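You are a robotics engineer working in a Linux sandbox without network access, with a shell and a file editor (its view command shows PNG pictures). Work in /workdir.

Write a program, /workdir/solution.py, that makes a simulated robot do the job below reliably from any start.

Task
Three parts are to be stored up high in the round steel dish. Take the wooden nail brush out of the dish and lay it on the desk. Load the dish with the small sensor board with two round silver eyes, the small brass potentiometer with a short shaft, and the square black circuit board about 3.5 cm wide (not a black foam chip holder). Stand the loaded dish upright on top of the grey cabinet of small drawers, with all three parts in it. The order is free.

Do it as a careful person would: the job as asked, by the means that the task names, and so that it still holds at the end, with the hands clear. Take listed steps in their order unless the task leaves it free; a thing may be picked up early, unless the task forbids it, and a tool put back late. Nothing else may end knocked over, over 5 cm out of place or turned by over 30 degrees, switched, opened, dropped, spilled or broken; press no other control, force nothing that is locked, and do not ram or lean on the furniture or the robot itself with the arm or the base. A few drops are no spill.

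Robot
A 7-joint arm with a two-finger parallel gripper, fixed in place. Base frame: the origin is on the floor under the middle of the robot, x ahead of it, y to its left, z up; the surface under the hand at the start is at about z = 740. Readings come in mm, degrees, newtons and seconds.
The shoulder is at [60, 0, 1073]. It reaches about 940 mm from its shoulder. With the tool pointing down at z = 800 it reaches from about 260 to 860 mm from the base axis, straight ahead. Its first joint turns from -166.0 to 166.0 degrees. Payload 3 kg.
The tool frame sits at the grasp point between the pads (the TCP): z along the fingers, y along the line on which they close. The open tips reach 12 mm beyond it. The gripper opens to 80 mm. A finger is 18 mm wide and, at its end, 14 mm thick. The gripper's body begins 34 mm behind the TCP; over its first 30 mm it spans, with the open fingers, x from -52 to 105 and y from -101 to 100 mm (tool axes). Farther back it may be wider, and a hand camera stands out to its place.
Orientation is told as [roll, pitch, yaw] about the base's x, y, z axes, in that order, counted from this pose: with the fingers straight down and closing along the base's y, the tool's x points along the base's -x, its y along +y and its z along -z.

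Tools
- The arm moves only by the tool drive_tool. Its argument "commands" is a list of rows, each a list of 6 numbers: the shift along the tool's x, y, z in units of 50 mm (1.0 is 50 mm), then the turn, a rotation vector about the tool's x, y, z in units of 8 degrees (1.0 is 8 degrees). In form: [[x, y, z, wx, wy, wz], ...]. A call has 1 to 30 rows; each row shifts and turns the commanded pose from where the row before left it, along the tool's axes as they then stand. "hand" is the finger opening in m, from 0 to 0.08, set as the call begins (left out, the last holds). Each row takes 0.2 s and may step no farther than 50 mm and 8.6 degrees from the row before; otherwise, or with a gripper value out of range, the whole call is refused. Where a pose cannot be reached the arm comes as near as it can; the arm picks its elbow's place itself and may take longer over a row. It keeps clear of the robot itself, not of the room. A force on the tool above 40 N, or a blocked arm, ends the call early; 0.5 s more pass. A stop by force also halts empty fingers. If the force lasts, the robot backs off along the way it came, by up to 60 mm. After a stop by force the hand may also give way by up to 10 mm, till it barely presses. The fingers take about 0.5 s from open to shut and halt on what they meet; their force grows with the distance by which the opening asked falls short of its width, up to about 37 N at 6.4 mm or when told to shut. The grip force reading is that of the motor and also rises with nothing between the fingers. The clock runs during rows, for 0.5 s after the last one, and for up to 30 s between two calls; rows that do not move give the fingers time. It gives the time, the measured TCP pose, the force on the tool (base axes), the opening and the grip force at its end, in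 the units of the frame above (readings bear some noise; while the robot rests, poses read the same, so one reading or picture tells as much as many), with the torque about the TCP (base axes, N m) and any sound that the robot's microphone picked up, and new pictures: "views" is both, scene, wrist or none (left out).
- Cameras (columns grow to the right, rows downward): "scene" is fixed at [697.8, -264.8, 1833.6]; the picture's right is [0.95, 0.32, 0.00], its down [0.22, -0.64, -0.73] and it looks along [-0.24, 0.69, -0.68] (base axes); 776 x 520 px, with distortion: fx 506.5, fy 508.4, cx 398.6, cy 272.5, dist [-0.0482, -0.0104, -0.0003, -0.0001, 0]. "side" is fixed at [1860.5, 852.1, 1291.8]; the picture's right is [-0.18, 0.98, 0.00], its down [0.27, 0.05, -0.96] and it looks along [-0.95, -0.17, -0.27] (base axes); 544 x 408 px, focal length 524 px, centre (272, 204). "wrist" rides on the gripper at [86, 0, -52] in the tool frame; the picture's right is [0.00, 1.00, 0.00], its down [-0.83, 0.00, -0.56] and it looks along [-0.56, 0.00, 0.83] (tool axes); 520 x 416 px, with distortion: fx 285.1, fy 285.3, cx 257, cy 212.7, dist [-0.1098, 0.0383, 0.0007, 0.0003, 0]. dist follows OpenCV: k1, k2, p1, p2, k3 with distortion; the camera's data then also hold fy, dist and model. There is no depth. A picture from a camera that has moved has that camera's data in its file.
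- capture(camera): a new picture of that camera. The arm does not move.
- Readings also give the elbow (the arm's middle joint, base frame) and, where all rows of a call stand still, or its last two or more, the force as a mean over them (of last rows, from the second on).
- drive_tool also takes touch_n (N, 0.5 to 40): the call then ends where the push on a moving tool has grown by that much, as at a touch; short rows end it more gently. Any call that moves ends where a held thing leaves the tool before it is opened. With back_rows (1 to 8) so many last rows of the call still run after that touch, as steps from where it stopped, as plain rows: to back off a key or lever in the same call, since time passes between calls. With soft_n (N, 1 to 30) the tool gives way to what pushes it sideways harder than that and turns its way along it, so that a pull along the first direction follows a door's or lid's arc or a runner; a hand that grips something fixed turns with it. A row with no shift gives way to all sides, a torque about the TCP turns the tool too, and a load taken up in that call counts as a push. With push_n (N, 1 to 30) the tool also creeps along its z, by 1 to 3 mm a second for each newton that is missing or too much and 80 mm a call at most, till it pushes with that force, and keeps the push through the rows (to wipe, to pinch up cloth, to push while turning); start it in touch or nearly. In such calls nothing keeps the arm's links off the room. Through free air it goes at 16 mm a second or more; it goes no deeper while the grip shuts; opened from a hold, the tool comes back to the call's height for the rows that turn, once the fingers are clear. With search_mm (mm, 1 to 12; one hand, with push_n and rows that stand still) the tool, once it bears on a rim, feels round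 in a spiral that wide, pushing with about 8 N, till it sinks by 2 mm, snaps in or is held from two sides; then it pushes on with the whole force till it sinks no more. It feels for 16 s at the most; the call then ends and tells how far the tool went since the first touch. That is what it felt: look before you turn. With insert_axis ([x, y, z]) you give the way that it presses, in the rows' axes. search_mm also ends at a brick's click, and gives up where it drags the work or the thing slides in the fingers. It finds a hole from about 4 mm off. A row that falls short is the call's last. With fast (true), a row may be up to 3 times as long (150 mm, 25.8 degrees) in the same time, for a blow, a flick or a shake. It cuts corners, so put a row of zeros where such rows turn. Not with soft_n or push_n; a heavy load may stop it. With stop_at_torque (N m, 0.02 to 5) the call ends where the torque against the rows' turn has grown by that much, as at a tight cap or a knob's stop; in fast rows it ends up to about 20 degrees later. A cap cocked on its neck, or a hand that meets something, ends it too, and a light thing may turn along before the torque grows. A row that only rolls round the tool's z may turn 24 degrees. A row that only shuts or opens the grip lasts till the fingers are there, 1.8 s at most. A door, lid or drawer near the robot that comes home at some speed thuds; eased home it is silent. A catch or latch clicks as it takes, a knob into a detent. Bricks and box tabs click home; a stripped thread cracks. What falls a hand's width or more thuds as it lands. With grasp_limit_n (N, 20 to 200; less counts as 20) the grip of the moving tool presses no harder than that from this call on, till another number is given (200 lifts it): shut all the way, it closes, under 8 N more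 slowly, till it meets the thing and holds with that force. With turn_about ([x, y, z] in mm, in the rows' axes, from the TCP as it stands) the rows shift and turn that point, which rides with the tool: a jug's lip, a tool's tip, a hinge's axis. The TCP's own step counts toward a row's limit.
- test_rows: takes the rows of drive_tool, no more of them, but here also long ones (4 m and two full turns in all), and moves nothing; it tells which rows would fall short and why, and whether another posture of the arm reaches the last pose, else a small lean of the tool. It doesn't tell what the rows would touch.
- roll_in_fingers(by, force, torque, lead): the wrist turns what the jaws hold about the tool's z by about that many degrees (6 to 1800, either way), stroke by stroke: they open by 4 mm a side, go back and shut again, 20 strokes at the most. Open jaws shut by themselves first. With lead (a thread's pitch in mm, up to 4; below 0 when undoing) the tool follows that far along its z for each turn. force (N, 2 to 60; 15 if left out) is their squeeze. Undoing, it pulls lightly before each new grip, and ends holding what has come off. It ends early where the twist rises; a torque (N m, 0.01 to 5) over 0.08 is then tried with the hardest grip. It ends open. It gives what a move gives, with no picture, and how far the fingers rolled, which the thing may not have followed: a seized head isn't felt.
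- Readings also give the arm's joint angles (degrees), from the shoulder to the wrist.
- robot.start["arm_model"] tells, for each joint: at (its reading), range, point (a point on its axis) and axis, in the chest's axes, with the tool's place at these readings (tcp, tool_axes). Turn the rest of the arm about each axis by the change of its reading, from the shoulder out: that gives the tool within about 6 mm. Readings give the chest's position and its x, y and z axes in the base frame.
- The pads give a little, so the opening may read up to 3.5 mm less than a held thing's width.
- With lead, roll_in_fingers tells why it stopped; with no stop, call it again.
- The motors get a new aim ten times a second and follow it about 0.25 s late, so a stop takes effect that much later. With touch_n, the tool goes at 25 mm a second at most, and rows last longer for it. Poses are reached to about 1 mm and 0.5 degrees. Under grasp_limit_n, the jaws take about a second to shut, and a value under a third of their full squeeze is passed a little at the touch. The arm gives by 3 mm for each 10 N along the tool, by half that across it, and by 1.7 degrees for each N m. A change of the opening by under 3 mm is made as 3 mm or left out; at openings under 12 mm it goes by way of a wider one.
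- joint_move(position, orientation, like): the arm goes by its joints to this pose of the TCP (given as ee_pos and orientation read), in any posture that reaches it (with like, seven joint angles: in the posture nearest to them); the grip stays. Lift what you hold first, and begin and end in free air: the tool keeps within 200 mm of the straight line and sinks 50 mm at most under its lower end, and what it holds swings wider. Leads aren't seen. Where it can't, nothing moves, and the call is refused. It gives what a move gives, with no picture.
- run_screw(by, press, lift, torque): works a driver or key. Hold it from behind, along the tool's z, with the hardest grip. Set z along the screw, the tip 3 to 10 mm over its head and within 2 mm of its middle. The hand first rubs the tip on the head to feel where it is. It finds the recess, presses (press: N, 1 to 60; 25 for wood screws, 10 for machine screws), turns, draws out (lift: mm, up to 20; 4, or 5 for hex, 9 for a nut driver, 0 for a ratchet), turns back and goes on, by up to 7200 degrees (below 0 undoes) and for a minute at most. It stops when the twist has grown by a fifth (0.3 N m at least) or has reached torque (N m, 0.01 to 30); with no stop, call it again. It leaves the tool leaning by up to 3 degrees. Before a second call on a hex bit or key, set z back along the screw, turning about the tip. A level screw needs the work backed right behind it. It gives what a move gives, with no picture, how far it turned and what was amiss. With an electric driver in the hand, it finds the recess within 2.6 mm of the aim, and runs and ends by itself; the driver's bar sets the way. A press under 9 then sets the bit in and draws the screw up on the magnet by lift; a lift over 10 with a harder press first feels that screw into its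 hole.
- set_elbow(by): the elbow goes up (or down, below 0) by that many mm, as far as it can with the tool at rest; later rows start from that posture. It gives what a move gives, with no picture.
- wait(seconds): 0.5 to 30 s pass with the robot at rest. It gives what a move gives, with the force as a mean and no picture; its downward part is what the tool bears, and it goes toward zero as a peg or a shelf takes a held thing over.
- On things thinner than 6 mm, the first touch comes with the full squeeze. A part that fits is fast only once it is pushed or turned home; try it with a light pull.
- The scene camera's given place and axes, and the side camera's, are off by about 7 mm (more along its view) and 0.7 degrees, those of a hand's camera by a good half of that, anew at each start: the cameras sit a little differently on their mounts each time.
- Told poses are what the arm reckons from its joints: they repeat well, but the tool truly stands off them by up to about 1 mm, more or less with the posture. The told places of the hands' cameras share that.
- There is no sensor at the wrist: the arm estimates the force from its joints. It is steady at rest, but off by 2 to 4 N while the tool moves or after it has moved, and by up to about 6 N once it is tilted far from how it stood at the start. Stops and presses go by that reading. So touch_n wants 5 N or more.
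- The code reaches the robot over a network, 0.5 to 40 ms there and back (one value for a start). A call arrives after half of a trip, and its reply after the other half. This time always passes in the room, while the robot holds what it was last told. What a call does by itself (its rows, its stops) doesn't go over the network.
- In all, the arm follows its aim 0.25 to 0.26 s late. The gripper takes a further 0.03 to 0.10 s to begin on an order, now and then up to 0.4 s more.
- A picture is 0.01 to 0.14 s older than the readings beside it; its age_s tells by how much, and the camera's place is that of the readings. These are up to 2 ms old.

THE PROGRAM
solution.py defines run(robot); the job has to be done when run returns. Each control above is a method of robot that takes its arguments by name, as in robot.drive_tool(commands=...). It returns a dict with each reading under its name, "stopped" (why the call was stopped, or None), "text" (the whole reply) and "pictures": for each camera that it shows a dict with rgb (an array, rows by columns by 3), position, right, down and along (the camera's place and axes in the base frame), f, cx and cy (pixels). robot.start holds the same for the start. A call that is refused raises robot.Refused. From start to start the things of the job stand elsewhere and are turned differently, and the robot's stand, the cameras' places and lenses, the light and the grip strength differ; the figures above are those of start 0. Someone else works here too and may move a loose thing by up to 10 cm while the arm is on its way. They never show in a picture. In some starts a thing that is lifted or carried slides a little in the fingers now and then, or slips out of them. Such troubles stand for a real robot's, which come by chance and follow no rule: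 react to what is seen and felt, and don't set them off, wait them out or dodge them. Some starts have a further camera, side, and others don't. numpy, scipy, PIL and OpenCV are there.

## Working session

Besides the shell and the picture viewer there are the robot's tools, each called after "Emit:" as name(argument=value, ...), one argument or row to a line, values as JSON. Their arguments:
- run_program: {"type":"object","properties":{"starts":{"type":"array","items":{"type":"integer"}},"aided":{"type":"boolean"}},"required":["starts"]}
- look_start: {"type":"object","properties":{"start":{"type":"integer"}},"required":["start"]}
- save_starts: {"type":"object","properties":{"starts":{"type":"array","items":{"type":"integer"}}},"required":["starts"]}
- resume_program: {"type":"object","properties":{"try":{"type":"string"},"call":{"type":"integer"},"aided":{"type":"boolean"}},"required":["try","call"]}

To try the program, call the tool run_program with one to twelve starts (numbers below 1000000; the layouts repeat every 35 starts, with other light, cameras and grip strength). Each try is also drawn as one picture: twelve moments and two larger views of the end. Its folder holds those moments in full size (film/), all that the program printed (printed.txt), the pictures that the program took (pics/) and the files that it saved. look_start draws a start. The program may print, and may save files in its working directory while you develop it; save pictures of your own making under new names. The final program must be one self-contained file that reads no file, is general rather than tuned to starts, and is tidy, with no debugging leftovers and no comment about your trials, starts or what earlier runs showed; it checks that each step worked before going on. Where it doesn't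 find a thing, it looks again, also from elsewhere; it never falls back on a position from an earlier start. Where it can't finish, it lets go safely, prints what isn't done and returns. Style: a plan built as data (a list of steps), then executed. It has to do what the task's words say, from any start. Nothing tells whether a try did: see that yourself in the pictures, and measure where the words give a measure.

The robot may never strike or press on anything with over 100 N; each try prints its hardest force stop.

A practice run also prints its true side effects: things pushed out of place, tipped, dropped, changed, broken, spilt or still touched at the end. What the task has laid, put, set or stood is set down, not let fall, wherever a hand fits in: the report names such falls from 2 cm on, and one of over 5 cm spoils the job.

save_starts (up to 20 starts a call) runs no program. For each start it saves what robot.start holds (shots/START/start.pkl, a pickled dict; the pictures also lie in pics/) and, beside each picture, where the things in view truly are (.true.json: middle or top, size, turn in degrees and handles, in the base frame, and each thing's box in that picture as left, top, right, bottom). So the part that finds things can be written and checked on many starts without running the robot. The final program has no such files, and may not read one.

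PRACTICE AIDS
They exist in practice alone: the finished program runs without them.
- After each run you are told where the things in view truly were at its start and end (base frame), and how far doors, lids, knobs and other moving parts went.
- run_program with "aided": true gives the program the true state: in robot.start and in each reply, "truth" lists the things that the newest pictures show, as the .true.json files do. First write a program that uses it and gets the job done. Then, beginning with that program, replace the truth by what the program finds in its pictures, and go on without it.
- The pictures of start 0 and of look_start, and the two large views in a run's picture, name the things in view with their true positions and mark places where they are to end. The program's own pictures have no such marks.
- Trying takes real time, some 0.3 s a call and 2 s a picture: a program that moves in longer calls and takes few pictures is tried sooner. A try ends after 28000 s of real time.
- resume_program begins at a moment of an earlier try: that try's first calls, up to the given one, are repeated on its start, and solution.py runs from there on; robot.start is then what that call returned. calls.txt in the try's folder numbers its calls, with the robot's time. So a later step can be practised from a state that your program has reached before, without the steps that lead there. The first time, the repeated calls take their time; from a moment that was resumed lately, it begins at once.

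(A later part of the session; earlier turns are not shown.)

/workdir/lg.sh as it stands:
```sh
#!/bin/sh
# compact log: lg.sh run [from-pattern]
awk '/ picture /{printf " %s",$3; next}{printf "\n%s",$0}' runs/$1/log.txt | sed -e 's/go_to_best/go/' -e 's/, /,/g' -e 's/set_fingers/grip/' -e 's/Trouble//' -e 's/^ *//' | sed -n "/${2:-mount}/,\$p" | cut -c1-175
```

Emit:
run_program(
  starts=[115,120,121,122,123,124,125,126,127,128],
)

```text
start 115: the program ran to its end; ended at 426 s after 243 calls; force stops 0; side effects: none; picture: runs/029_start115/film.png
truly, at the start (base frame, mm): nail brush middle [200.0, 390.0, 771.0], turned 0.0 degrees; electronics desk top [480.0, 500.0, 740.0], turned 0.0 degrees; distance sensor middle [575.0, 315.0, 747.0], turned 3.0 degrees; parts dish top [200.0, 390.0, 754.0], turned 0.0 degrees; brass potentiometer middle [326.0, 324.0, 748.0], turned 162.0 degrees; stepper driver board middle [509.0, 315.0, 744.0], turned 46.0 degrees; steel parts dish middle [200.0, 390.0, 761.0], turned 0.0 degrees; small parts cabinet top top [-10.0, 885.0, 1040.0], turned 0.0 degrees
truly, at the end (base frame, mm): nail brush middle [700.0, 400.0, 758.0], turned -2.0 degrees; electronics desk top [480.0, 500.0, 740.0], turned 0.0 degrees; distance sensor middle [-26.0, 880.0, 1061.0], turned -110.0 degrees; parts dish top [-8.0, 884.0, 1054.0], turned -113.0 degrees; brass potentiometer middle [-8.0, 914.0, 1062.0], turned -11.0 degrees; stepper driver board middle [11.0, 876.0, 1058.0], turned 70.0 degrees; steel parts dish middle [-8.0, 884.0, 1061.0], turned -113.0 degrees; small parts cabinet top top [-10.0, 885.0, 1040.0], turned 0.0 degrees; driver chip middle [15.0, 870.0, 1061.0], turned 70.0 degrees;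 black jumper cap middle [17.0, 887.0, 1061.0], turned 70.0 degrees; brass potentiometer shaft middle [4.0, 916.0, 1062.0], turned to 0.0 degrees (shut 0.0, open 300.0); brass spacer middle [-30.0, 830.0, 978.0], turned -6.0 degrees; trimmer middle [11.0, 832.0, 975.0], turned -10.0 degrees; brass spacer middle [-58.0, 830.0, 978.0], turned 0.0 degrees; top third small parts cabinet drawer middle [39.0, 880.0, 988.0], slid to 0.0 (shut 0.0, open 125.0); trimmer middle [38.0, 832.0, 975.0], turned 8.0 degrees
truly, parts that move: top second small parts cabinet drawer slides from 0 (shut) to 125 (open) mm: 0 at the start, 0 to 0 on the way, 0 at the end; top left small parts cabinet drawer slides from 0 (shut) to 125 (open) mm: 0 at the start, 0 to 0 on the way, 0 at the end; top third small parts cabinet drawer slides from 0 (shut) to 125 (open) mm: 0 at the start, 0 to 0 on the way, 0 at the end; second second small parts cabinet drawer slides from 0 (shut) to 125 (open) mm: 0 at the start, 0 to 0 on the way, 0 at the end; second left small parts cabinet drawer slides from 0 (shut) to 125 (open) mm: 0 at the start, 0 to 0 on the way, 0 at the end; second third small parts cabinet drawer slides from 0 (shut) to 125 (open) mm: 0 at the start, 0 to 0 on the way, 0 at the end; top right small parts cabinet drawer slides from 0 (shut) to 125 (open) mm: 0 at the start, 0 to 0 on the way, 0 at the end; third second small parts cabinet drawer slides from 0 (shut) to 125 (open) mm: 0 at the start, 0 to 0 on the way, 0 at the end
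Trying to lay the nail brush on the desk: it slipped out of the fingers.
Trying to lay the nail brush on the desk: the nail brush is no longer where it was.
Trying to put the black board in the dish: it slipped out of the fingers.
Done: the brush lies on the desk and the loaded dish stands on the cabinet.

start 120: the program ran to its end; ended at 412 s after 234 calls; force stops 0; side effects: none; picture: runs/029_start120/film.png
truly, at the start (base frame, mm): nail brush middle [200.0, 390.0, 771.0], turned 0.0 degrees; electronics desk top [480.0, 500.0, 740.0], turned 0.0 degrees; distance sensor middle [612.0, 360.0, 747.0], turned -128.0 degrees; parts dish top [200.0, 390.0, 754.0], turned 0.0 degrees; brass potentiometer middle [485.0, 452.0, 748.0], turned 0.0 degrees; stepper driver board middle [675.0, 317.0, 744.0], turned 84.0 degrees; steel parts dish middle [200.0, 390.0, 761.0], turned 0.0 degrees; small parts cabinet top top [-10.0, 885.0, 1040.0], turned 0.0 degrees
truly, at the end (base frame, mm): nail brush middle [417.0, 375.0, 757.0], turned -1.0 degrees; electronics desk top [480.0, 500.0, 740.0], turned 0.0 degrees; distance sensor middle [-19.0, 873.0, 1061.0], turned 125.0 degrees; parts dish top [-3.0, 882.0, 1054.0], turned -101.0 degrees; brass potentiometer middle [-11.0, 907.0, 1062.0], turned 4.0 degrees; stepper driver board middle [20.0, 880.0, 1058.0], turned 2.0 degrees; steel parts dish middle [-3.0, 882.0, 1061.0], turned -101.0 degrees; small parts cabinet top top [-10.0, 885.0, 1040.0], turned 0.0 degrees; driver chip middle [16.0, 874.0, 1061.0], turned 2.0 degrees; brass potentiometer shaft middle [0.0, 912.0, 1062.0], turned to 0.1 degrees (shut 0.0, open 300.0); brass spacer middle [-30.0, 830.0, 978.0],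 turned -6.0 degrees; trimmer middle [11.0, 832.0, 975.0], turned -10.0 degrees; top third small parts cabinet drawer middle [39.0, 880.0, 988.0], slid to 0.0 (shut 0.0, open 125.0); trimmer middle [38.0, 832.0, 975.0], turned 8.0 degrees; brass spacer middle [-58.0, 830.0, 978.0], turned 0.0 degrees; top second small parts cabinet drawer middle [-58.0, 880.0, 988.0], slid to 0.0 (shut 0.0, open 125.0)
truly, parts that move: top second small parts cabinet drawer slides from 0 (shut) to 125 (open) mm: 0 at the start, 0 to 0 on the way, 0 at the end; top left small parts cabinet drawer slides from 0 (shut) to 125 (open) mm: 0 at the start, 0 to 0 on the way, 0 at the end; top third small parts cabinet drawer slides from 0 (shut) to 125 (open) mm: 0 at the start, 0 to 0 on the way, 0 at the end; second second small parts cabinet drawer slides from 0 (shut) to 125 (open) mm: 0 at the start, 0 to 0 on the way, 0 at the end; second left small parts cabinet drawer slides from 0 (shut) to 125 (open) mm: 0 at the start, 0 to 0 on the way, 0 at the end; second third small parts cabinet drawer slides from 0 (shut) to 125 (open) mm: 0 at the start, 0 to 0 on the way, 0 at the end; top right small parts cabinet drawer slides from 0 (shut) to 125 (open) mm: 0 at the start, 0 to 0 on the way, 0 at the end; second right small parts cabinet drawer slides from 0 (shut) to 125 (open) mm: 0 at the start, 0 to 0 on the way, 0 at the end
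Trying to lay the nail brush on the desk: the nail brush is no longer where it was.
Trying to put the sensor board in the dish: the sensor board is no longer where it was.
Done: the brush lies on the desk and the loaded dish stands on the cabinet.

start 121: the program ran to its end; ended at 394 s after 229 calls; force stops 0; side effects: none; picture: runs/029_start121/film.png
truly, at the start (base frame, mm): nail brush middle [200.0, 390.0, 771.0], turned 0.0 degrees; electronics desk top [480.0, 500.0, 740.0], turned 0.0 degrees; distance sensor middle [345.0, 478.0, 747.0], turned 50.0 degrees; parts dish top [200.0, 390.0, 754.0], turned 0.0 degrees; brass potentiometer middle [429.0, 479.0, 748.0], turned 0.0 degrees; stepper driver board middle [587.0, 414.0, 744.0], turned -19.0 degrees; steel parts dish middle [200.0, 390.0, 761.0], turned 0.0 degrees; small parts cabinet top top [-10.0, 885.0, 1040.0], turned 0.0 degrees
truly, at the end (base frame, mm): nail brush middle [727.0, 376.0, 757.0], turned 0.0 degrees; electronics desk top [480.0, 500.0, 740.0], turned 0.0 degrees; distance sensor middle [9.0, 872.0, 1061.0], turned 178.0 degrees; parts dish top [-6.0, 880.0, 1054.0], turned 126.0 degrees; brass potentiometer middle [19.0, 908.0, 1063.0], turned 165.0 degrees; stepper driver board middle [-37.0, 879.0, 1058.0], turned -9.0 degrees; steel parts dish middle [-6.0, 880.0, 1061.0], turned 126.0 degrees; small parts cabinet top top [-10.0, 885.0, 1040.0], turned 0.0 degrees; driver chip middle [-42.0, 874.0, 1061.0], turned -9.0 degrees; brass potentiometer shaft middle [7.0, 906.0, 1062.0], turned to 0.4 degrees (shut 0.0, open 300.0); brass spacer middle [-30.0, 830.0, 978.0], turned -6.0 degrees; trimmer middle [11.0, 832.0, 975.0], turned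 -10.0 degrees; trimmer middle [38.0, 832.0, 975.0], turned 8.0 degrees; top third small parts cabinet drawer middle [39.0, 880.0, 988.0], slid to 0.0 (shut 0.0, open 125.0); brass spacer middle [-58.0, 830.0, 978.0], turned 0.0 degrees; top second small parts cabinet drawer middle [-58.0, 880.0, 988.0], slid to 0.0 (shut 0.0, open 125.0)
truly, parts that move: top second small parts cabinet drawer slides from 0 (shut) to 125 (open) mm: 0 at the start, 0 to 0 on the way, 0 at the end; top left small parts cabinet drawer slides from 0 (shut) to 125 (open) mm: 0 at the start, 0 to 0 on the way, 0 at the end; top third small parts cabinet drawer slides from 0 (shut) to 125 (open) mm: 0 at the start, 0 to 0 on the way, 0 at the end; second second small parts cabinet drawer slides from 0 (shut) to 125 (open) mm: 0 at the start, 0 to 0 on the way, 0 at the end; second left small parts cabinet drawer slides from 0 (shut) to 125 (open) mm: 0 at the start, 0 to 0 on the way, 0 at the end; second third small parts cabinet drawer slides from 0 (shut) to 125 (open) mm: 0 at the start, 0 to 0 on the way, 0 at the end; top right small parts cabinet drawer slides from 0 (shut) to 125 (open) mm: 0 at the start, 0 to 0 on the way, 0 at the end; third second small parts cabinet drawer slides from 0 (shut) to 125 (open) mm: 0 at the start, 0 to 0 on the way, 0 at the end
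Trying to put the black board in the dish: it slipped out of the fingers.
Trying to put the black board in the dish: it slipped out of the fingers.
Done: the brush lies on the desk and the loaded dish stands on the cabinet.

start 122: the program ran to its end; ended at 436 s after 248 calls; force stops 0; side effects: none; picture: runs/029_start122/film.png
truly, at the start (base frame, mm): nail brush middle [200.0, 390.0, 771.0], turned 0.0 degrees; electronics desk top [480.0, 500.0, 740.0], turned 0.0 degrees; distance sensor middle [483.0, 284.0, 747.0], turned 166.0 degrees; parts dish top [200.0, 390.0, 754.0], turned 0.0 degrees; brass potentiometer middle [646.0, 330.0, 748.0], turned -172.0 degrees; stepper driver board middle [410.0, 272.0, 744.0], turned -140.0 degrees; steel parts dish middle [200.0, 390.0, 761.0], turned 0.0 degrees; small parts cabinet top top [-10.0, 885.0, 1040.0], turned 0.0 degrees
truly, at the end (base frame, mm): nail brush middle [553.0, 424.0, 757.0], turned 13.0 degrees; electronics desk top [480.0, 500.0, 740.0], turned 0.0 degrees; distance sensor middle [-20.0, 872.0, 1061.0], turned 94.0 degrees; parts dish top [-10.0, 882.0, 1054.0], turned -71.0 degrees; brass potentiometer middle [-18.0, 919.0, 1063.0], turned -164.0 degrees; stepper driver board middle [15.0, 885.0, 1058.0], turned 169.0 degrees; steel parts dish middle [-10.0, 882.0, 1061.0], turned -71.0 degrees; small parts cabinet top top [-10.0, 885.0, 1040.0], turned 0.0 degrees; driver chip middle [21.0, 890.0, 1061.0], turned 169.0 degrees; brass potentiometer shaft middle [-28.0, 912.0, 1062.0], turned to 0.0 degrees (shut 0.0, open 300.0); brass spacer middle [-30.0, 830.0, 978.0], turned -6.0 degrees; trimmer middle [11.0, 832.0, 975.0], turned -10.0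 degrees; brass spacer middle [-58.0, 830.0, 978.0], turned 0.0 degrees; top third small parts cabinet drawer middle [39.0, 880.0, 988.0], slid to 0.0 (shut 0.0, open 125.0); trimmer middle [38.0, 832.0, 975.0], turned 8.0 degrees; top second small parts cabinet drawer middle [-58.0, 880.0, 988.0], slid to 0.0 (shut 0.0, open 125.0)
truly, parts that move: top third small parts cabinet drawer slides from 0 (shut) to 125 (open) mm: 0 at the start, 0 to 0 on the way, 0 at the end; top right small parts cabinet drawer slides from 0 (shut) to 125 (open) mm: 0 at the start, 0 to 0 on the way, 0 at the end; top second small parts cabinet drawer slides from 0 (shut) to 125 (open) mm: 0 at the start, 0 to 0 on the way, 0 at the end; second right small parts cabinet drawer slides from 0 (shut) to 125 (open) mm: 0 at the start, 0 to 0 on the way, 0 at the end; second third small parts cabinet drawer slides from 0 (shut) to 125 (open) mm: 0 at the start, 0 to 0 on the way, 0 at the end; voltage dial turns from 0 (shut) to 270 (open) degrees: 0 at the start, 0 to 0 on the way, 0 at the end; supply power key slides from 0 (shut) to 2 (open) mm: -0 at the start, -0 to -0 on the way, -0 at the end; fan rotor turns from 0 (shut) to 360 (open) degrees: 0 at the start, 0 to 0 on the way, 0 at the end
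Trying to lay the nail brush on the desk: it slipped out of the fingers.
Trying to lay the nail brush on the desk: it slipped out of the fingers.
Trying to lay the nail brush on the desk: it slipped out of the fingers.
Done: the brush lies on the desk and the loaded dish stands on the cabinet.

start 123: the program ran to its end; ended at 326 s after 184 calls; force stops 0; side effects: none; picture: runs/029_start123/film.png
truly, at the start (base frame, mm): nail brush middle [200.0, 390.0, 771.0], turned 0.0 degrees; electronics desk top [480.0, 500.0, 740.0], turned 0.0 degrees; distance sensor middle [428.0, 476.0, 747.0], turned -85.0 degrees; parts dish top [200.0, 390.0, 754.0], turned 0.0 degrees; brass potentiometer middle [461.0, 322.0, 748.0], turned 23.0 degrees; stepper driver board middle [324.0, 430.0, 744.0], turned -155.0 degrees; steel parts dish middle [200.0, 390.0, 761.0], turned 0.0 degrees; small parts cabinet top top [-10.0, 885.0, 1040.0], turned 0.0 degrees
truly, at the end (base frame, mm): nail brush middle [581.0, 401.0, 757.0], turned 0.0 degrees; electronics desk top [480.0, 500.0, 740.0], turned 0.0 degrees; distance sensor middle [-15.0, 894.0, 1061.0], turned 74.0 degrees; parts dish top [-12.0, 880.0, 1054.0], turned 163.0 degrees; brass potentiometer middle [-27.0, 854.0, 1063.0], turned 141.0 degrees; stepper driver board middle [11.0, 875.0, 1058.0], turned -13.0 degrees; steel parts dish middle [-12.0, 880.0, 1061.0], turned 163.0 degrees; small parts cabinet top top [-10.0, 885.0, 1040.0], turned 0.0 degrees; brass potentiometer shaft middle [-39.0, 857.0, 1062.0], turned to 0.0 degrees (shut 0.0, open 300.0); driver chip middle [5.0, 870.0, 1061.0], turned -13.0 degrees; brass spacer middle [-30.0, 830.0, 978.0], turned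 -6.0 degrees; trimmer middle [11.0, 832.0, 975.0], turned -10.0 degrees; top third small parts cabinet drawer middle [39.0, 880.0, 988.0], slid to 0.0 (shut 0.0, open 125.0); trimmer middle [38.0, 832.0, 975.0], turned 8.0 degrees; brass spacer middle [-58.0, 830.0, 978.0], turned 0.0 degrees; top second small parts cabinet drawer middle [-58.0, 880.0, 988.0], slid to 0.0 (shut 0.0, open 125.0)
truly, parts that move: top second small parts cabinet drawer slides from 0 (shut) to 125 (open) mm: 0 at the start, 0 to 0 on the way, 0 at the end; top left small parts cabinet drawer slides from 0 (shut) to 125 (open) mm: 0 at the start, 0 to 0 on the way, 0 at the end; top third small parts cabinet drawer slides from 0 (shut) to 125 (open) mm: 0 at the start, 0 to 0 on the way, 0 at the end; second second small parts cabinet drawer slides from 0 (shut) to 125 (open) mm: 0 at the start, 0 to 0 on the way, 0 at the end; second left small parts cabinet drawer slides from 0 (shut) to 125 (open) mm: 0 at the start, 0 to 0 on the way, 0 at the end; second third small parts cabinet drawer slides from 0 (shut) to 125 (open) mm: 0 at the start, 0 to 0 on the way, 0 at the end; top right small parts cabinet drawer slides from 0 (shut) to 125 (open) mm: 0 at the start, 0 to 0 on the way, 0 at the end; second right small parts cabinet drawer slides from 0 (shut) to 125 (open) mm: 0 at the start, 0 to 0 on the way, 0 at the end
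Done: the brush lies on the desk and the loaded dish stands on the cabinet.

start 124: the program ran to its end; ended at 366 s after 203 calls; force stops 0; side effects: none; picture: runs/029_start124/film.png
truly, at the start (base frame, mm): nail brush middle [250.0, 390.0, 771.0], turned 0.0 degrees; electronics desk top [530.0, 500.0, 740.0], turned 0.0 degrees; distance sensor middle [691.0, 400.0, 747.0], turned -175.0 degrees; parts dish top [250.0, 390.0, 754.0], turned 0.0 degrees; brass potentiometer middle [672.0, 357.0, 748.0], turned 151.0 degrees; stepper driver board middle [596.0, 273.0, 744.0], turned -46.0 degrees; steel parts dish middle [250.0, 390.0, 761.0], turned 0.0 degrees; small parts cabinet top top [40.0, 885.0, 1040.0], turned 0.0 degrees
truly, at the end (base frame, mm): nail brush middle [488.0, 399.0, 757.0], turned 0.0 degrees; electronics desk top [530.0, 500.0, 740.0], turned 0.0 degrees; distance sensor middle [36.0, 892.0, 1061.0], turned 38.0 degrees; parts dish top [45.0, 881.0, 1054.0], turned -144.0 degrees; brass potentiometer middle [34.0, 860.0, 1062.0], turned 117.0 degrees; stepper driver board middle [66.0, 871.0, 1058.0], turned 151.0 degrees; steel parts dish middle [45.0, 881.0, 1061.0], turned -144.0 degrees; small parts cabinet top top [40.0, 885.0, 1040.0], turned 0.0 degrees; brass potentiometer shaft middle [25.0, 868.0, 1062.0], turned to 0.3 degrees (shut 0.0, open 300.0); black jumper cap middle [56.0, 878.0, 1061.0], turned 151.0 degrees; driver chip middle [73.0, 874.0, 1061.0], turned 151.0 degrees; brass spacer middle [20.0, 830.0, 978.0], turned -6.0 degrees; trimmer middle [61.0, 832.0, 975.0], turned -10.0 degrees; brass spacer middle [-8.0, 830.0, 978.0], turned 0.0 degrees; top third small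 parts cabinet drawer middle [89.0, 880.0, 988.0], slid to 0.0 (shut 0.0, open 125.0); trimmer middle [88.0, 832.0, 975.0], turned 8.0 degrees
truly, parts that move: top third small parts cabinet drawer slides from 0 (shut) to 125 (open) mm: 0 at the start, 0 to 0 on the way, 0 at the end; top second small parts cabinet drawer slides from 0 (shut) to 125 (open) mm: 0 at the start, 0 to 0 on the way, 0 at the end; top right small parts cabinet drawer slides from 0 (shut) to 125 (open) mm: 0 at the start, 0 to 0 on the way, 0 at the end; second right small parts cabinet drawer slides from 0 (shut) to 125 (open) mm: 0 at the start, 0 to 0 on the way, 0 at the end; second third small parts cabinet drawer slides from 0 (shut) to 125 (open) mm: 0 at the start, 0 to 0 on the way, 0 at the end; voltage dial turns from 0 (shut) to 270 (open) degrees: 0 at the start, 0 to 0 on the way, 0 at the end; supply power key slides from 0 (shut) to 2 (open) mm: -0 at the start, -0 to -0 on the way, -0 at the end; heat dial turns from 0 (shut) to 270 (open) degrees: 0 at the start, 0 to 0 on the way, 0 at the end
Trying to put the black board in the dish: it slipped out of the fingers.
Done: the brush lies on the desk and the loaded dish stands on the cabinet.

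start 125: the program ran to its end; ended at 1041 s after 714 calls; force stops 0; side effects: lamp board tipped; pot brass on the floor; probe black was pushed out of place; lamp board was pushed out of place; screwdriver was pushed out of place; parts dish was dropped, not set down; picture: runs/029_start125/film.png
truly, at the start (base frame, mm): nail brush middle [200.0, 390.0, 771.0], turned 0.0 degrees; electronics desk top [480.0, 500.0, 740.0], turned 0.0 degrees; distance sensor middle [504.0, 309.0, 747.0], turned 84.0 degrees; parts dish top [200.0, 390.0, 754.0], turned 0.0 degrees; brass potentiometer middle [623.0, 429.0, 748.0], turned -165.0 degrees; stepper driver board middle [531.0, 473.0, 744.0], turned -38.0 degrees; steel parts dish middle [200.0, 390.0, 761.0], turned 0.0 degrees; small parts cabinet top top [-10.0, 885.0, 1040.0], turned 0.0 degrees
truly, at the end (base frame, mm): nail brush middle [420.0, 401.0, 758.0], turned -5.0 degrees; electronics desk top [480.0, 500.0, 740.0], turned 0.0 degrees; distance sensor middle [200.0, 646.0, 764.0], turned -45.0 degrees; parts dish top [185.0, 637.0, 758.0], turned -60.0 degrees; brass potentiometer middle [313.0, -54.0, 8.0], turned -7.0 degrees; stepper driver board middle [168.0, 628.0, 765.0], turned -111.0 degrees; steel parts dish middle [185.0, 638.0, 765.0], turned -60.0 degrees; small parts cabinet top top [-10.0, 885.0, 1040.0], turned 0.0 degrees; green rechargeable cell middle [650.0, 546.0, 748.0], turned 0.0 degrees; orange rechargeable cell middle [650.0, 561.0, 748.0], turned 0.0 degrees; blue rechargeable cell middle [650.0, 576.0, 748.0], turned 0.0 degrees; cell tray middle [650.0, 570.0, 744.0], turned 0.0 degrees; purple rechargeable cell middle [650.0, 591.0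, 748.0], turned 0.0 degrees; red probe middle [762.0, 552.0, 745.0], turned 28.0 degrees; blinker kit board middle [585.0, 620.0, 746.0], turned 0.0 degrees; black probe middle [754.0, 634.0, 745.0], turned -8.0 degrees
truly, parts that move: top third small parts cabinet drawer slides from 0 (shut) to 125 (open) mm: 0 at the start, 0 to 0 on the way, 0 at the end; top right small parts cabinet drawer slides from 0 (shut) to 125 (open) mm: 0 at the start, 0 to 0 on the way, 0 at the end; top second small parts cabinet drawer slides from 0 (shut) to 125 (open) mm: 0 at the start, 0 to 0 on the way, 0 at the end; second third small parts cabinet drawer slides from 0 (shut) to 125 (open) mm: 0 at the start, 0 to 0 on the way, 0 at the end; voltage dial turns from 0 (shut) to 270 (open) degrees: 0 at the start, 0 to 0 on the way, 0 at the end; supply power key slides from 0 (shut) to 2 (open) mm: -0 at the start, -0 to -0 on the way, -0 at the end; brass potentiometer shaft turns from 0 (shut) to 300 (open) degrees: 0 at the start, 0 to 0 on the way, -0 at the end; top left small parts cabinet drawer slides from 0 (shut) to 125 (open) mm: 0 at the start, 0 to 0 on the way, 0 at the end
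Trying to lay the nail brush on the desk: it slipped out of the fingers.
Trying to put the black board in the dish: it slipped out of the fingers.
Trying to stand the dish on the cabinet: it slipped out of the fingers.
Trying to see that nothing is spilt: the sensor board lies on the desk again.
Trying to put the sensor board in the dish: the hand met something over the sensor board.
Trying to see that nothing is spilt: the sensor board lies on the desk again.
Trying to see that nothing is spilt: the sensor board lies on the desk again.
Trying to put the sensor board in the dish: the fingers missed the sensor board.
Trying to see that nothing is spilt: the potentiometer lies on the desk again.
Trying to put the potentiometer in the dish: the fingers missed the potentiometer.
Trying to put the potentiometer in the dish: the fingers missed the potentiometer.
Trying to put the potentiometer in the dish: the arm has no way there.
Trying to put the potentiometer in the dish: the arm has no way there.
Trying to put the potentiometer in the dish: the arm has no way there.
Trying to put the potentiometer in the dish: the arm has no way there.
Trying to put the potentiometer in the dish: the arm has no way there.
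Not done: put the potentiometer in the dish; see that nothing is spilt; stand the dish on the cabinet; check the dish on the cabinet.

start 126: the program ran to its end; ended at 330 s after 178 calls; force stops 0; side effects: none; picture: runs/029_start126/film.png
truly, at the start (base frame, mm): nail brush middle [340.0, -200.0, 771.0], turned -90.0 degrees; electronics desk top [450.0, -480.0, 740.0], turned -90.0 degrees; distance sensor middle [218.0, -444.0, 747.0], turned -54.0 degrees; parts dish top [340.0, -200.0, 754.0], turned -90.0 degrees; brass potentiometer middle [306.0, -325.0, 748.0], turned -159.0 degrees; stepper driver board middle [336.0, -568.0, 744.0], turned -68.0 degrees; steel parts dish middle [340.0, -200.0, 761.0], turned -90.0 degrees; small parts cabinet top top [835.0, 10.0, 1040.0], turned -90.0 degrees
truly, at the end (base frame, mm): nail brush middle [364.0, -441.0, 757.0], turned -91.0 degrees; electronics desk top [450.0, -480.0, 740.0], turned -90.0 degrees; distance sensor middle [860.0, 12.0, 1061.0], turned 92.0 degrees; parts dish top [832.0, 8.0, 1054.0], turned 78.0 degrees; brass potentiometer middle [824.0, -29.0, 1062.0], turned -11.0 degrees; stepper driver board middle [819.0, 22.0, 1058.0], turned 160.0 degrees; steel parts dish middle [832.0, 8.0, 1061.0], turned 78.0 degrees; small parts cabinet top top [835.0, 10.0, 1040.0], turned -90.0 degrees; black jumper cap middle [808.0, 28.0, 1061.0], turned 160.0 degrees; brass potentiometer shaft middle [835.0, -26.0, 1062.0], turned to 0.0 degrees (shut 0.0, open 300.0); driver chip middle [825.0, 26.0, 1061.0], turned 160.0 degrees; top third small parts cabinet drawer middle [830.0, -39.0, 988.0], slid to 0.0 (shut 0.0, open 125.0); top second small parts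 cabinet drawer middle [830.0, 58.0, 988.0], slid to 0.0 (shut 0.0, open 125.0); top right small parts cabinet drawer middle [830.0, -136.0, 988.0], slid to 0.0 (shut 0.0, open 125.0); top left small parts cabinet drawer middle [830.0, 155.0, 988.0], slid to 0.0 (shut 0.0, open 125.0); second third small parts cabinet drawer middle [830.0, -39.0, 915.0], slid to 0.0 (shut 0.0, open 125.0)
truly, parts that move: top third small parts cabinet drawer slides from 0 (shut) to 125 (open) mm: 0 at the start, 0 to 0 on the way, 0 at the end; top second small parts cabinet drawer slides from 0 (shut) to 125 (open) mm: 0 at the start, 0 to 0 on the way, 0 at the end; top right small parts cabinet drawer slides from 0 (shut) to 125 (open) mm: 0 at the start, 0 to 0 on the way, 0 at the end; top left small parts cabinet drawer slides from 0 (shut) to 125 (open) mm: 0 at the start, 0 to 0 on the way, 0 at the end; voltage dial turns from 0 (shut) to 270 (open) degrees: 0 at the start, 0 to 0 on the way, 0 at the end; heat dial turns from 0 (shut) to 270 (open) degrees: 0 at the start, 0 to 0 on the way, 0 at the end; supply power key slides from 0 (shut) to 2 (open) mm: -0 at the start, -0 to -0 on the way, -0 at the end; station power key slides from 0 (shut) to 2 (open) mm: -0 at the start, -0 to -0 on the way, -0 at the end
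Done: the brush lies on the desk and the loaded dish stands on the cabinet.

start 127: the program ran to its end; ended at 350 s after 198 calls; force stops 0; side effects: none; picture: runs/029_start127/film.png
truly, at the start (base frame, mm): nail brush middle [200.0, 390.0, 771.0], turned 0.0 degrees; electronics desk top [480.0, 500.0, 740.0], turned 0.0 degrees; distance sensor middle [550.0, 326.0, 747.0], turned -59.0 degrees; parts dish top [200.0, 390.0, 754.0], turned 0.0 degrees; brass potentiometer middle [405.0, 278.0, 748.0], turned 165.0 degrees; stepper driver board middle [497.0, 440.0, 744.0], turned -34.0 degrees; steel parts dish middle [200.0, 390.0, 761.0], turned 0.0 degrees; small parts cabinet top top [-10.0, 885.0, 1040.0], turned 0.0 degrees
truly, at the end (base frame, mm): nail brush middle [698.0, 376.0, 757.0], turned 0.0 degrees; electronics desk top [480.0, 500.0, 740.0], turned 0.0 degrees; distance sensor middle [-1.0, 868.0, 1061.0], turned -171.0 degrees; parts dish top [-4.0, 885.0, 1054.0], turned -112.0 degrees; brass potentiometer middle [21.0, 900.0, 1062.0], turned -66.0 degrees; stepper driver board middle [-19.0, 919.0, 1058.0], turned -66.0 degrees; steel parts dish middle [-4.0, 885.0, 1061.0], turned -112.0 degrees; small parts cabinet top top [-10.0, 885.0, 1040.0], turned 0.0 degrees; brass potentiometer shaft middle [30.0, 892.0, 1062.0], turned to 0.0 degrees (shut 0.0, open 300.0); black jumper cap middle [-16.0, 907.0, 1061.0], turned -66.0 degrees; driver chip middle [-27.0, 920.0, 1061.0], turned -66.0 degrees; brass spacer middle [-30.0, 830.0, 978.0], turned -6.0 degrees; trimmer middle [11.0, 832.0, 975.0], turned -10.0 degrees; top third small parts cabinet drawer middle [39.0, 880.0, 988.0], slid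 to 0.0 (shut 0.0, open 125.0); trimmer middle [38.0, 832.0, 975.0], turned 8.0 degrees; brass spacer middle [-58.0, 830.0, 978.0], turned 0.0 degrees
truly, parts that move: top second small parts cabinet drawer slides from 0 (shut) to 125 (open) mm: 0 at the start, 0 to 0 on the way, 0 at the end; top left small parts cabinet drawer slides from 0 (shut) to 125 (open) mm: 0 at the start, 0 to 0 on the way, 0 at the end; top third small parts cabinet drawer slides from 0 (shut) to 125 (open) mm: 0 at the start, 0 to 0 on the way, 0 at the end; second second small parts cabinet drawer slides from 0 (shut) to 125 (open) mm: 0 at the start, 0 to 0 on the way, 0 at the end; second left small parts cabinet drawer slides from 0 (shut) to 125 (open) mm: 0 at the start, 0 to 0 on the way, 0 at the end; second third small parts cabinet drawer slides from 0 (shut) to 125 (open) mm: 0 at the start, 0 to 0 on the way, 0 at the end; top right small parts cabinet drawer slides from 0 (shut) to 125 (open) mm: 0 at the start, 0 to 0 on the way, 0 at the end; third second small parts cabinet drawer slides from 0 (shut) to 125 (open) mm: 0 at the start, 0 to 0 on the way, 0 at the end
Done: the brush lies on the desk and the loaded dish stands on the cabinet.

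start 128: the program ran to its end; ended at 322 s after 175 calls; force stops 0; side effects: none; picture: runs/029_start128/film.png
truly, at the start (base frame, mm): nail brush middle [390.0, -250.0, 771.0], turned -90.0 degrees; electronics desk top [500.0, -530.0, 740.0], turned -90.0 degrees; distance sensor middle [300.0, -429.0, 747.0], turned 103.0 degrees; parts dish top [390.0, -250.0, 754.0], turned -90.0 degrees; brass potentiometer middle [382.0, -678.0, 748.0], turned -64.0 degrees; stepper driver board middle [485.0, -542.0, 744.0], turned -125.0 degrees; steel parts dish middle [390.0, -250.0, 761.0], turned -90.0 degrees; small parts cabinet top top [885.0, -40.0, 1040.0], turned -90.0 degrees
truly, at the end (base frame, mm): nail brush middle [364.0, -562.0, 757.0], turned -89.0 degrees; electronics desk top [500.0, -530.0, 740.0], turned -90.0 degrees; distance sensor middle [863.0, -26.0, 1061.0], turned 52.0 degrees; parts dish top [884.0, -43.0, 1054.0], turned -179.0 degrees; brass potentiometer middle [911.0, -17.0, 1063.0], turned 164.0 degrees; stepper driver board middle [903.0, -58.0, 1058.0], turned 131.0 degrees; steel parts dish middle [884.0, -43.0, 1061.0], turned -179.0 degrees; small parts cabinet top top [885.0, -40.0, 1040.0], turned -90.0 degrees; black jumper cap middle [896.0, -48.0, 1061.0], turned 131.0 degrees; brass potentiometer shaft middle [899.0, -18.0, 1062.0], turned to 0.1 degrees (shut 0.0, open 300.0); driver chip middle [910.0, -58.0, 1061.0], turned 131.0 degrees; top second small parts cabinet drawer middle [880.0, 8.0, 988.0], slid to 0.0 (shut 0.0, open 125.0); brass spacer middle [830.0, 8.0, 978.0], turned -90.0 degrees; top third small parts cabinet drawer middle [880.0, -89.0, 988.0], slid to 0.0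 (shut 0.0, open 125.0); trimmer middle [832.0, -61.0, 975.0], turned -100.0 degrees; trimmer middle [832.0, -88.0, 975.0], turned -82.0 degrees
truly, parts that move: top second small parts cabinet drawer slides from 0 (shut) to 125 (open) mm: 0 at the start, 0 to 0 on the way, 0 at the end; top left small parts cabinet drawer slides from 0 (shut) to 125 (open) mm: 0 at the start, 0 to 0 on the way, 0 at the end; top third small parts cabinet drawer slides from 0 (shut) to 125 (open) mm: 0 at the start, 0 to 0 on the way, 0 at the end; top right small parts cabinet drawer slides from 0 (shut) to 125 (open) mm: 0 at the start, 0 to 0 on the way, 0 at the end; second right small parts cabinet drawer slides from 0 (shut) to 125 (open) mm: 0 at the start, 0 to 0 on the way, 0 at the end; second third small parts cabinet drawer slides from 0 (shut) to 125 (open) mm: 0 at the start, 0 to 0 on the way, 0 at the end; supply power key slides from 0 (shut) to 2 (open) mm: -0 at the start, -0 to -0 on the way, -0 at the end; heat dial turns from 0 (shut) to 270 (open) degrees: 0 at the start, 0 to 0 on the way, 0 at the end
Done: the brush lies on the desk and the loaded dish stands on the cabinet.
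```

```bash
cd /workdir; ./lg.sh 029_start125 "confirm dish.*" | awk '/grip 26/{f=1} f' | grep -v "^[0-9.]* go \[" | head -90 | cut -c1-150
```

```text
333.2 grip 26 -> 26.2 #33
333.2 confirm dish [4.0,2.0,0.0] ([203,392,740],-19,0.71)
341.9 feel False at [168.9,453.7,774.6] aim [167.9,453.0,774.5] F [0.3,2.9,-1.6] w 26.2
343.2 grip 0 -> 2.6
344.7 route_to via [[168,453,1114],[16,812,1114]]
351.6 STOP drive_tool {} | stopped in row 13: the held thing left the tool; the commanded pose is now the measured on | heard: thud,thud
351.6 move RAISED ('it slipped out of the fingers') [133,590,1115,20,0,140] [84,18,-6,86,11,93,-62] stopped in row 13: the held thing left the tool; t
351.6 go RAISED ('it slipped out of the fingers') [133,590,1115,20,0,140] [84,18,-6,86,11,93,-62] stopped in row 13: the held thing left the tool; the
352.5 STOP drive_tool {} |  | heard: thud,thud
354.8 spot dish ([185,635,740],1,0.65)
358.5 spot dish ([182,633,740],0,0.77)
358.5 contents 0 new 0
385.4 route_to via [[411,629,1128],[515,450,1128]]
394.5 route_to via [[515,450,1128],[644,421,1128]]
402.4 survey mount [1.8,4.2,-12.0]
402.4 route_to via [[681,447,1127],[119,645,1127]]
413.4 spot sensor board ([72,581,740],36,0.25,'F0')
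416.8 spot sensor board ([74,581,740],45,0.25,'F0')
420.3 spot sensor board ([72,581,740],146,0.26,'F0')
425.4 grip 68 -> 67.9 #47
425.4 confirm sensor board [1.3,-0.7,0.0] ([74,580,740],152,0.56)
432.2 feel True at [73.8,581.3,764.6] aim [73.8,580.5,753.5] F [1.6,0.3,-0.2] w 67.9
436.1 spot sensor board None
439.1 spot sensor board None
442.6 spot dish ([181,633,740],1,0.75)
442.6 contents 0 new 0
465.5 route_to via [[265,590,1128],[442,610,1128]]
480.7 survey mount [1.8,4.2,-12.0]
480.7 guesses sensor board [[280,508],[-36,618],[74,578],[746,676]]
489.3 spot sensor board ([281,511,740],170,0.84)
497.9 grip 68 -> 67.9 #60
497.9 confirm sensor board [-4.0,0.7,0.0] ([277,512,740],170,0.71)
506.2 feel False at [271.8,511.0,753.7] aim [271.4,511.6,753.5] F [1.5,1.1,-1.4] w 67.9
507.5 grip 0 -> 43.7
509.0 route_to via [[271,511,833],[194,637,833]]
516.1 confirm dish [2.0,3.0,0.0] ([183,636,740],-17,0.5)
523.4 feel True at [196.2,640.6,771.8] aim [195.9,639.7,755.6] F [0.7,0.7,1.4] w 43.7
525.6 grip 54 -> 53.8
529.3 spot dish ([181,633,740],0,0.75)
529.3 contents 2152 new 2152
533.0 spot dish ([182,633,740],1,0.77)
533.0 contents 1916 new 0
563.0 route_to via [[595,462,1127],[669,384,1127]]
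569.1 survey mount [1.8,4.2,-12.0]
569.1 route_to via [[699,403,1127],[119,645,1127]]
581.3 spot sensor board None
585.0 spot sensor board ([73,582,740],40,0.25,'F0')
589.5 spot sensor board ([73,580,740],45,0.25,'F0')
594.8 spot sensor board ([73,580,740],45,0.25,'F0')
601.3 grip 50 -> 49.9 #76
601.3 confirm sensor board [1.3,-2.0,0.0] ([74,578,740],59,0.39)
609.8 feel False at [70.5,581.6,756.2] aim [69.9,581.2,754.2] F [0.5,2.4,2.1] w 49.9
611.1 grip 0 -> 44.4
612.6 route_to via [[70,581,835],[163,619,835]]
625.4 confirm dish [1.0,8.0,0.0] ([183,641,740],-17,0.44)
632.6 feel True at [164.1,627.2,775.4] aim [163.8,626.8,758.0] F [1.2,0.0,1.2] w 44.4
634.6 grip 54 -> 54.5
639.2 spot dish ([181,637,740],-1,0.8)
639.2 contents 3660 new 1480
643.8 spot dish ([182,636,740],1,0.76)
643.8 contents 2604 new 0
681.3 survey mount [1.8,4.2,-12.0]
681.3 route_to via [[686,430,1127],[119,648,1127]]
692.9 spot sensor board None
696.6 spot sensor board None
696.6 guesses sensor board [[-38,642],[706,676],[740,680],[566,626]]
702.6 spot sensor board ([-40,639,740],15,0.26,'F0')
706.5 spot sensor board ([-40,638,740],19,0.26,'F0')
712.3 grip 61 -> 61.4 #92
712.3 confirm sensor board [-7.4,0.0,0.0] ([-47,638,740],-1,0.45)
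721.2 feel False at [-55.2,638.5,756.4] aim [-54.6,638.2,754.9] F [0.7,0.0,0.4] w 61.4
722.5 grip 0 -> 0.0
724.9 grip 61 -> 60.7
731.1 spot sensor board None
736.7 spot sensor board None
741.9 spot dish ([183,639,740],0,0.75)
741.9 contents 3328 new 516
745.8 spot dish ([186,638,740],1,0.78)
745.8 contents 2296 new 0
766.8 route_to via [[290,554,1127],[414,485,1127]]
785.2 survey mount [1.8,4.2,-12.0]
785.2 route_to via [[690,423,1127],[123,651,1127]]
796.5 spot sensor board None
799.4 spot sensor board None
799.4 guesses sensor board [[746,674],[700,676],[-30,644],[650,546]]
799.4 route_to via [[114,598,1001],[488,421,1001]]
809.1 spot sensor board None
812.5 spot sensor board None
817.0 spot sensor board None
821.0 spot sensor board None
```

View /workdir/runs/029_start125/film.png

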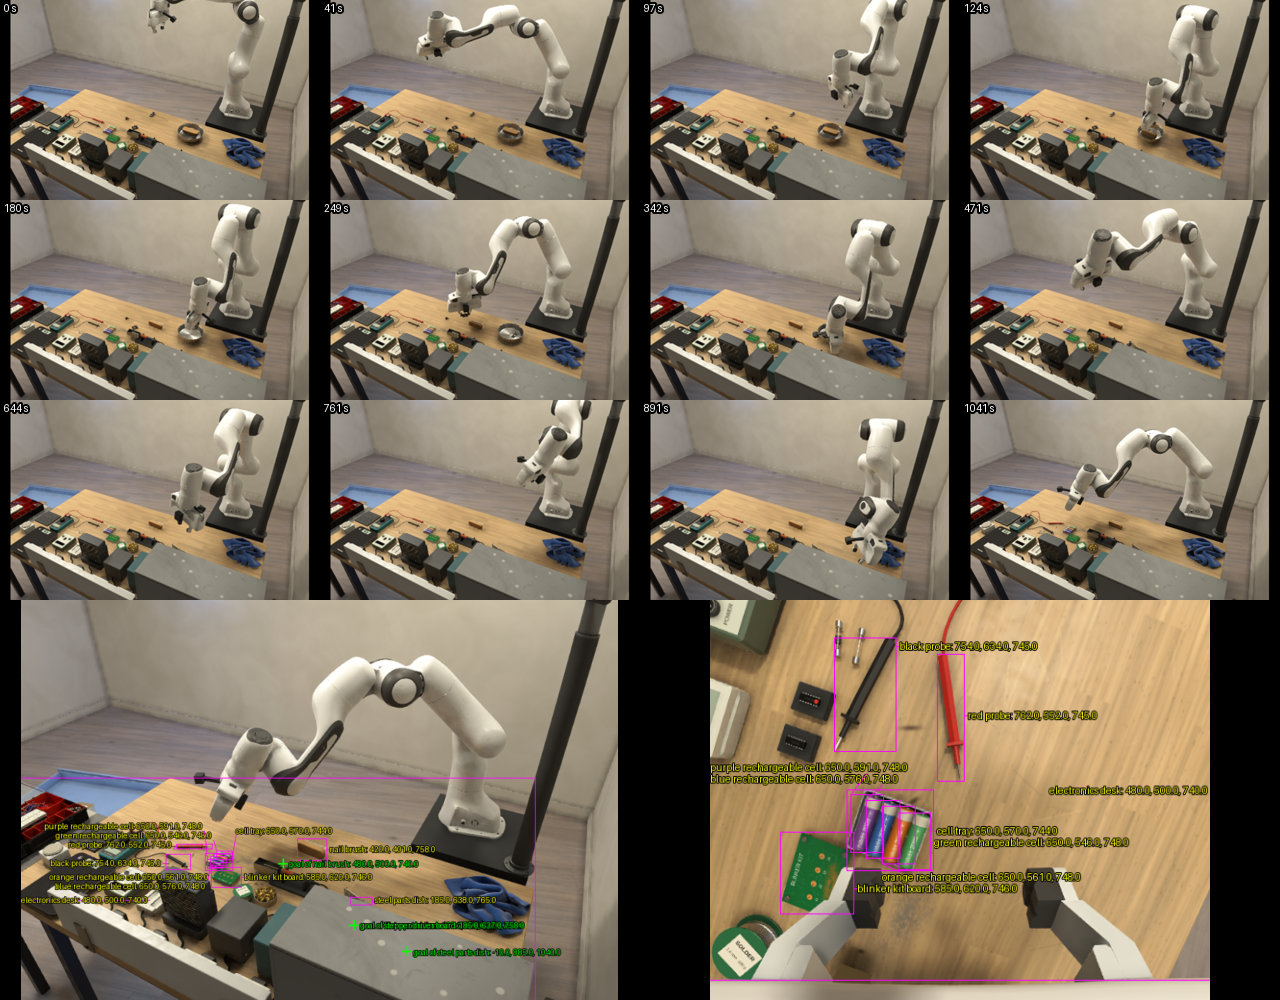

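```bash
cd /workdir; for f in runs/0{19,26,28,29}_*/log.txt; do grep "feel True at .*, 10[0-9][0-9]\." $f | tail -1 | sed 's/[][,]//g' | awk '{printf "%.1f/%s ", $7-$11-12, $NF}'; done; echo; grep -H "spot .*'F[0-9]'" runs/02[0-9]_*/log.txt | grep -v 029_start125 | sed 's/runs.//; s/.log.txt//; s/spot //' | awk '{$2="";print}' | cut -c1-90 | grep -v brush; echo; grep "spot .*'F[0-9]'" runs/029_start125/log.txt | cut -c1-80 | tail -14;  grep "spot pot" runs/029_start125/log.txt | grep -v None | cut -c1-80
```

```text
0.7/4.3 0.1/2.6 0.5/2.6 1.1/2.7 12.3/2.5 0.6/4.1 -1.4/2.6 0.6/2.6 0.3/2.6 3.9/4.2 -1.2/2.6 1.6/2.6 -0.6/3.1 0.0/3.0 -1.5/3.1 1.1/4.2 1.1/2.6 -0.5/3.1 0.9/2.6 -0.1/3.6 0.0/4.6 0.2/2.5 0.9/4.0 -0.9/3.7 -1.3/4.0 -0.2/4.2 4.1/4.2 0.1/4.4 2.0/2.8 -1.5/2.5 0.2/4.4 -1.3/4.2 -0.9/2.6 
026_start105:  sensor board ([657, 545, 740], 94, 0.27, 'F0')
026_start105:  potentiometer ([820, 529, 740], 262, 0.25, 'F0')
026_start105:  potentiometer ([736, 528, 740], 89, 0.32, 'F0')
026_start105:  potentiometer ([821, 529, 740], 264, 0.25, 'F0')

 589.5 spot sensor board ([73, 580, 740], 45, 0.25, 'F0')
 594.8 spot sensor board ([73, 580, 740], 45, 0.25, 'F0')
 702.6 spot sensor board ([-40, 639, 740], 15, 0.26, 'F0')
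 706.5 spot sensor board ([-40, 638, 740], 19, 0.26, 'F0')
 896.6 spot black board ([52, 640, 740], 89, 0.27, 'F0')
 904.5 spot black board ([49, 641, 740], 89, 0.26, 'F0')
 929.3 spot potentiometer ([738, 572, 740], 89, 0.29, 'F0')
 935.7 spot potentiometer ([738, 530, 740], 93, 0.32, 'F0')
 978.5 spot potentiometer ([735, 534, 740], 108, 0.32, 'F0')
1004.3 spot potentiometer ([739, 540, 740], 120, 0.33, 'F0')
1011.7 spot potentiometer ([738, 539, 740], 120, 0.33, 'F0')
1019.0 spot potentiometer ([738, 539, 740], 120, 0.33, 'F0')
1026.9 spot potentiometer ([739, 540, 740], 122, 0.32, 'F0')
1035.1 spot potentiometer ([739, 539, 740], 118, 0.32, 'F0')
 275.2 spot potentiometer ([624, 422, 740], 104, 0.81)
 929.3 spot potentiometer ([738, 572, 740], 89, 0.29, 'F0')
 935.7 spot potentiometer ([738, 530, 740], 93, 0.32, 'F0')
 978.5 spot potentiometer ([735, 534, 740], 108, 0.32, 'F0')
1004.3 spot potentiometer ([739, 540, 740], 120, 0.33, 'F0')
1011.7 spot potentiometer ([738, 539, 740], 120, 0.33, 'F0')
1019.0 spot potentiometer ([738, 539, 740], 120, 0.33, 'F0')
1026.9 spot potentiometer ([739, 540, 740], 122, 0.32, 'F0')
1035.1 spot potentiometer ([739, 539, 740], 118, 0.32, 'F0')
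```

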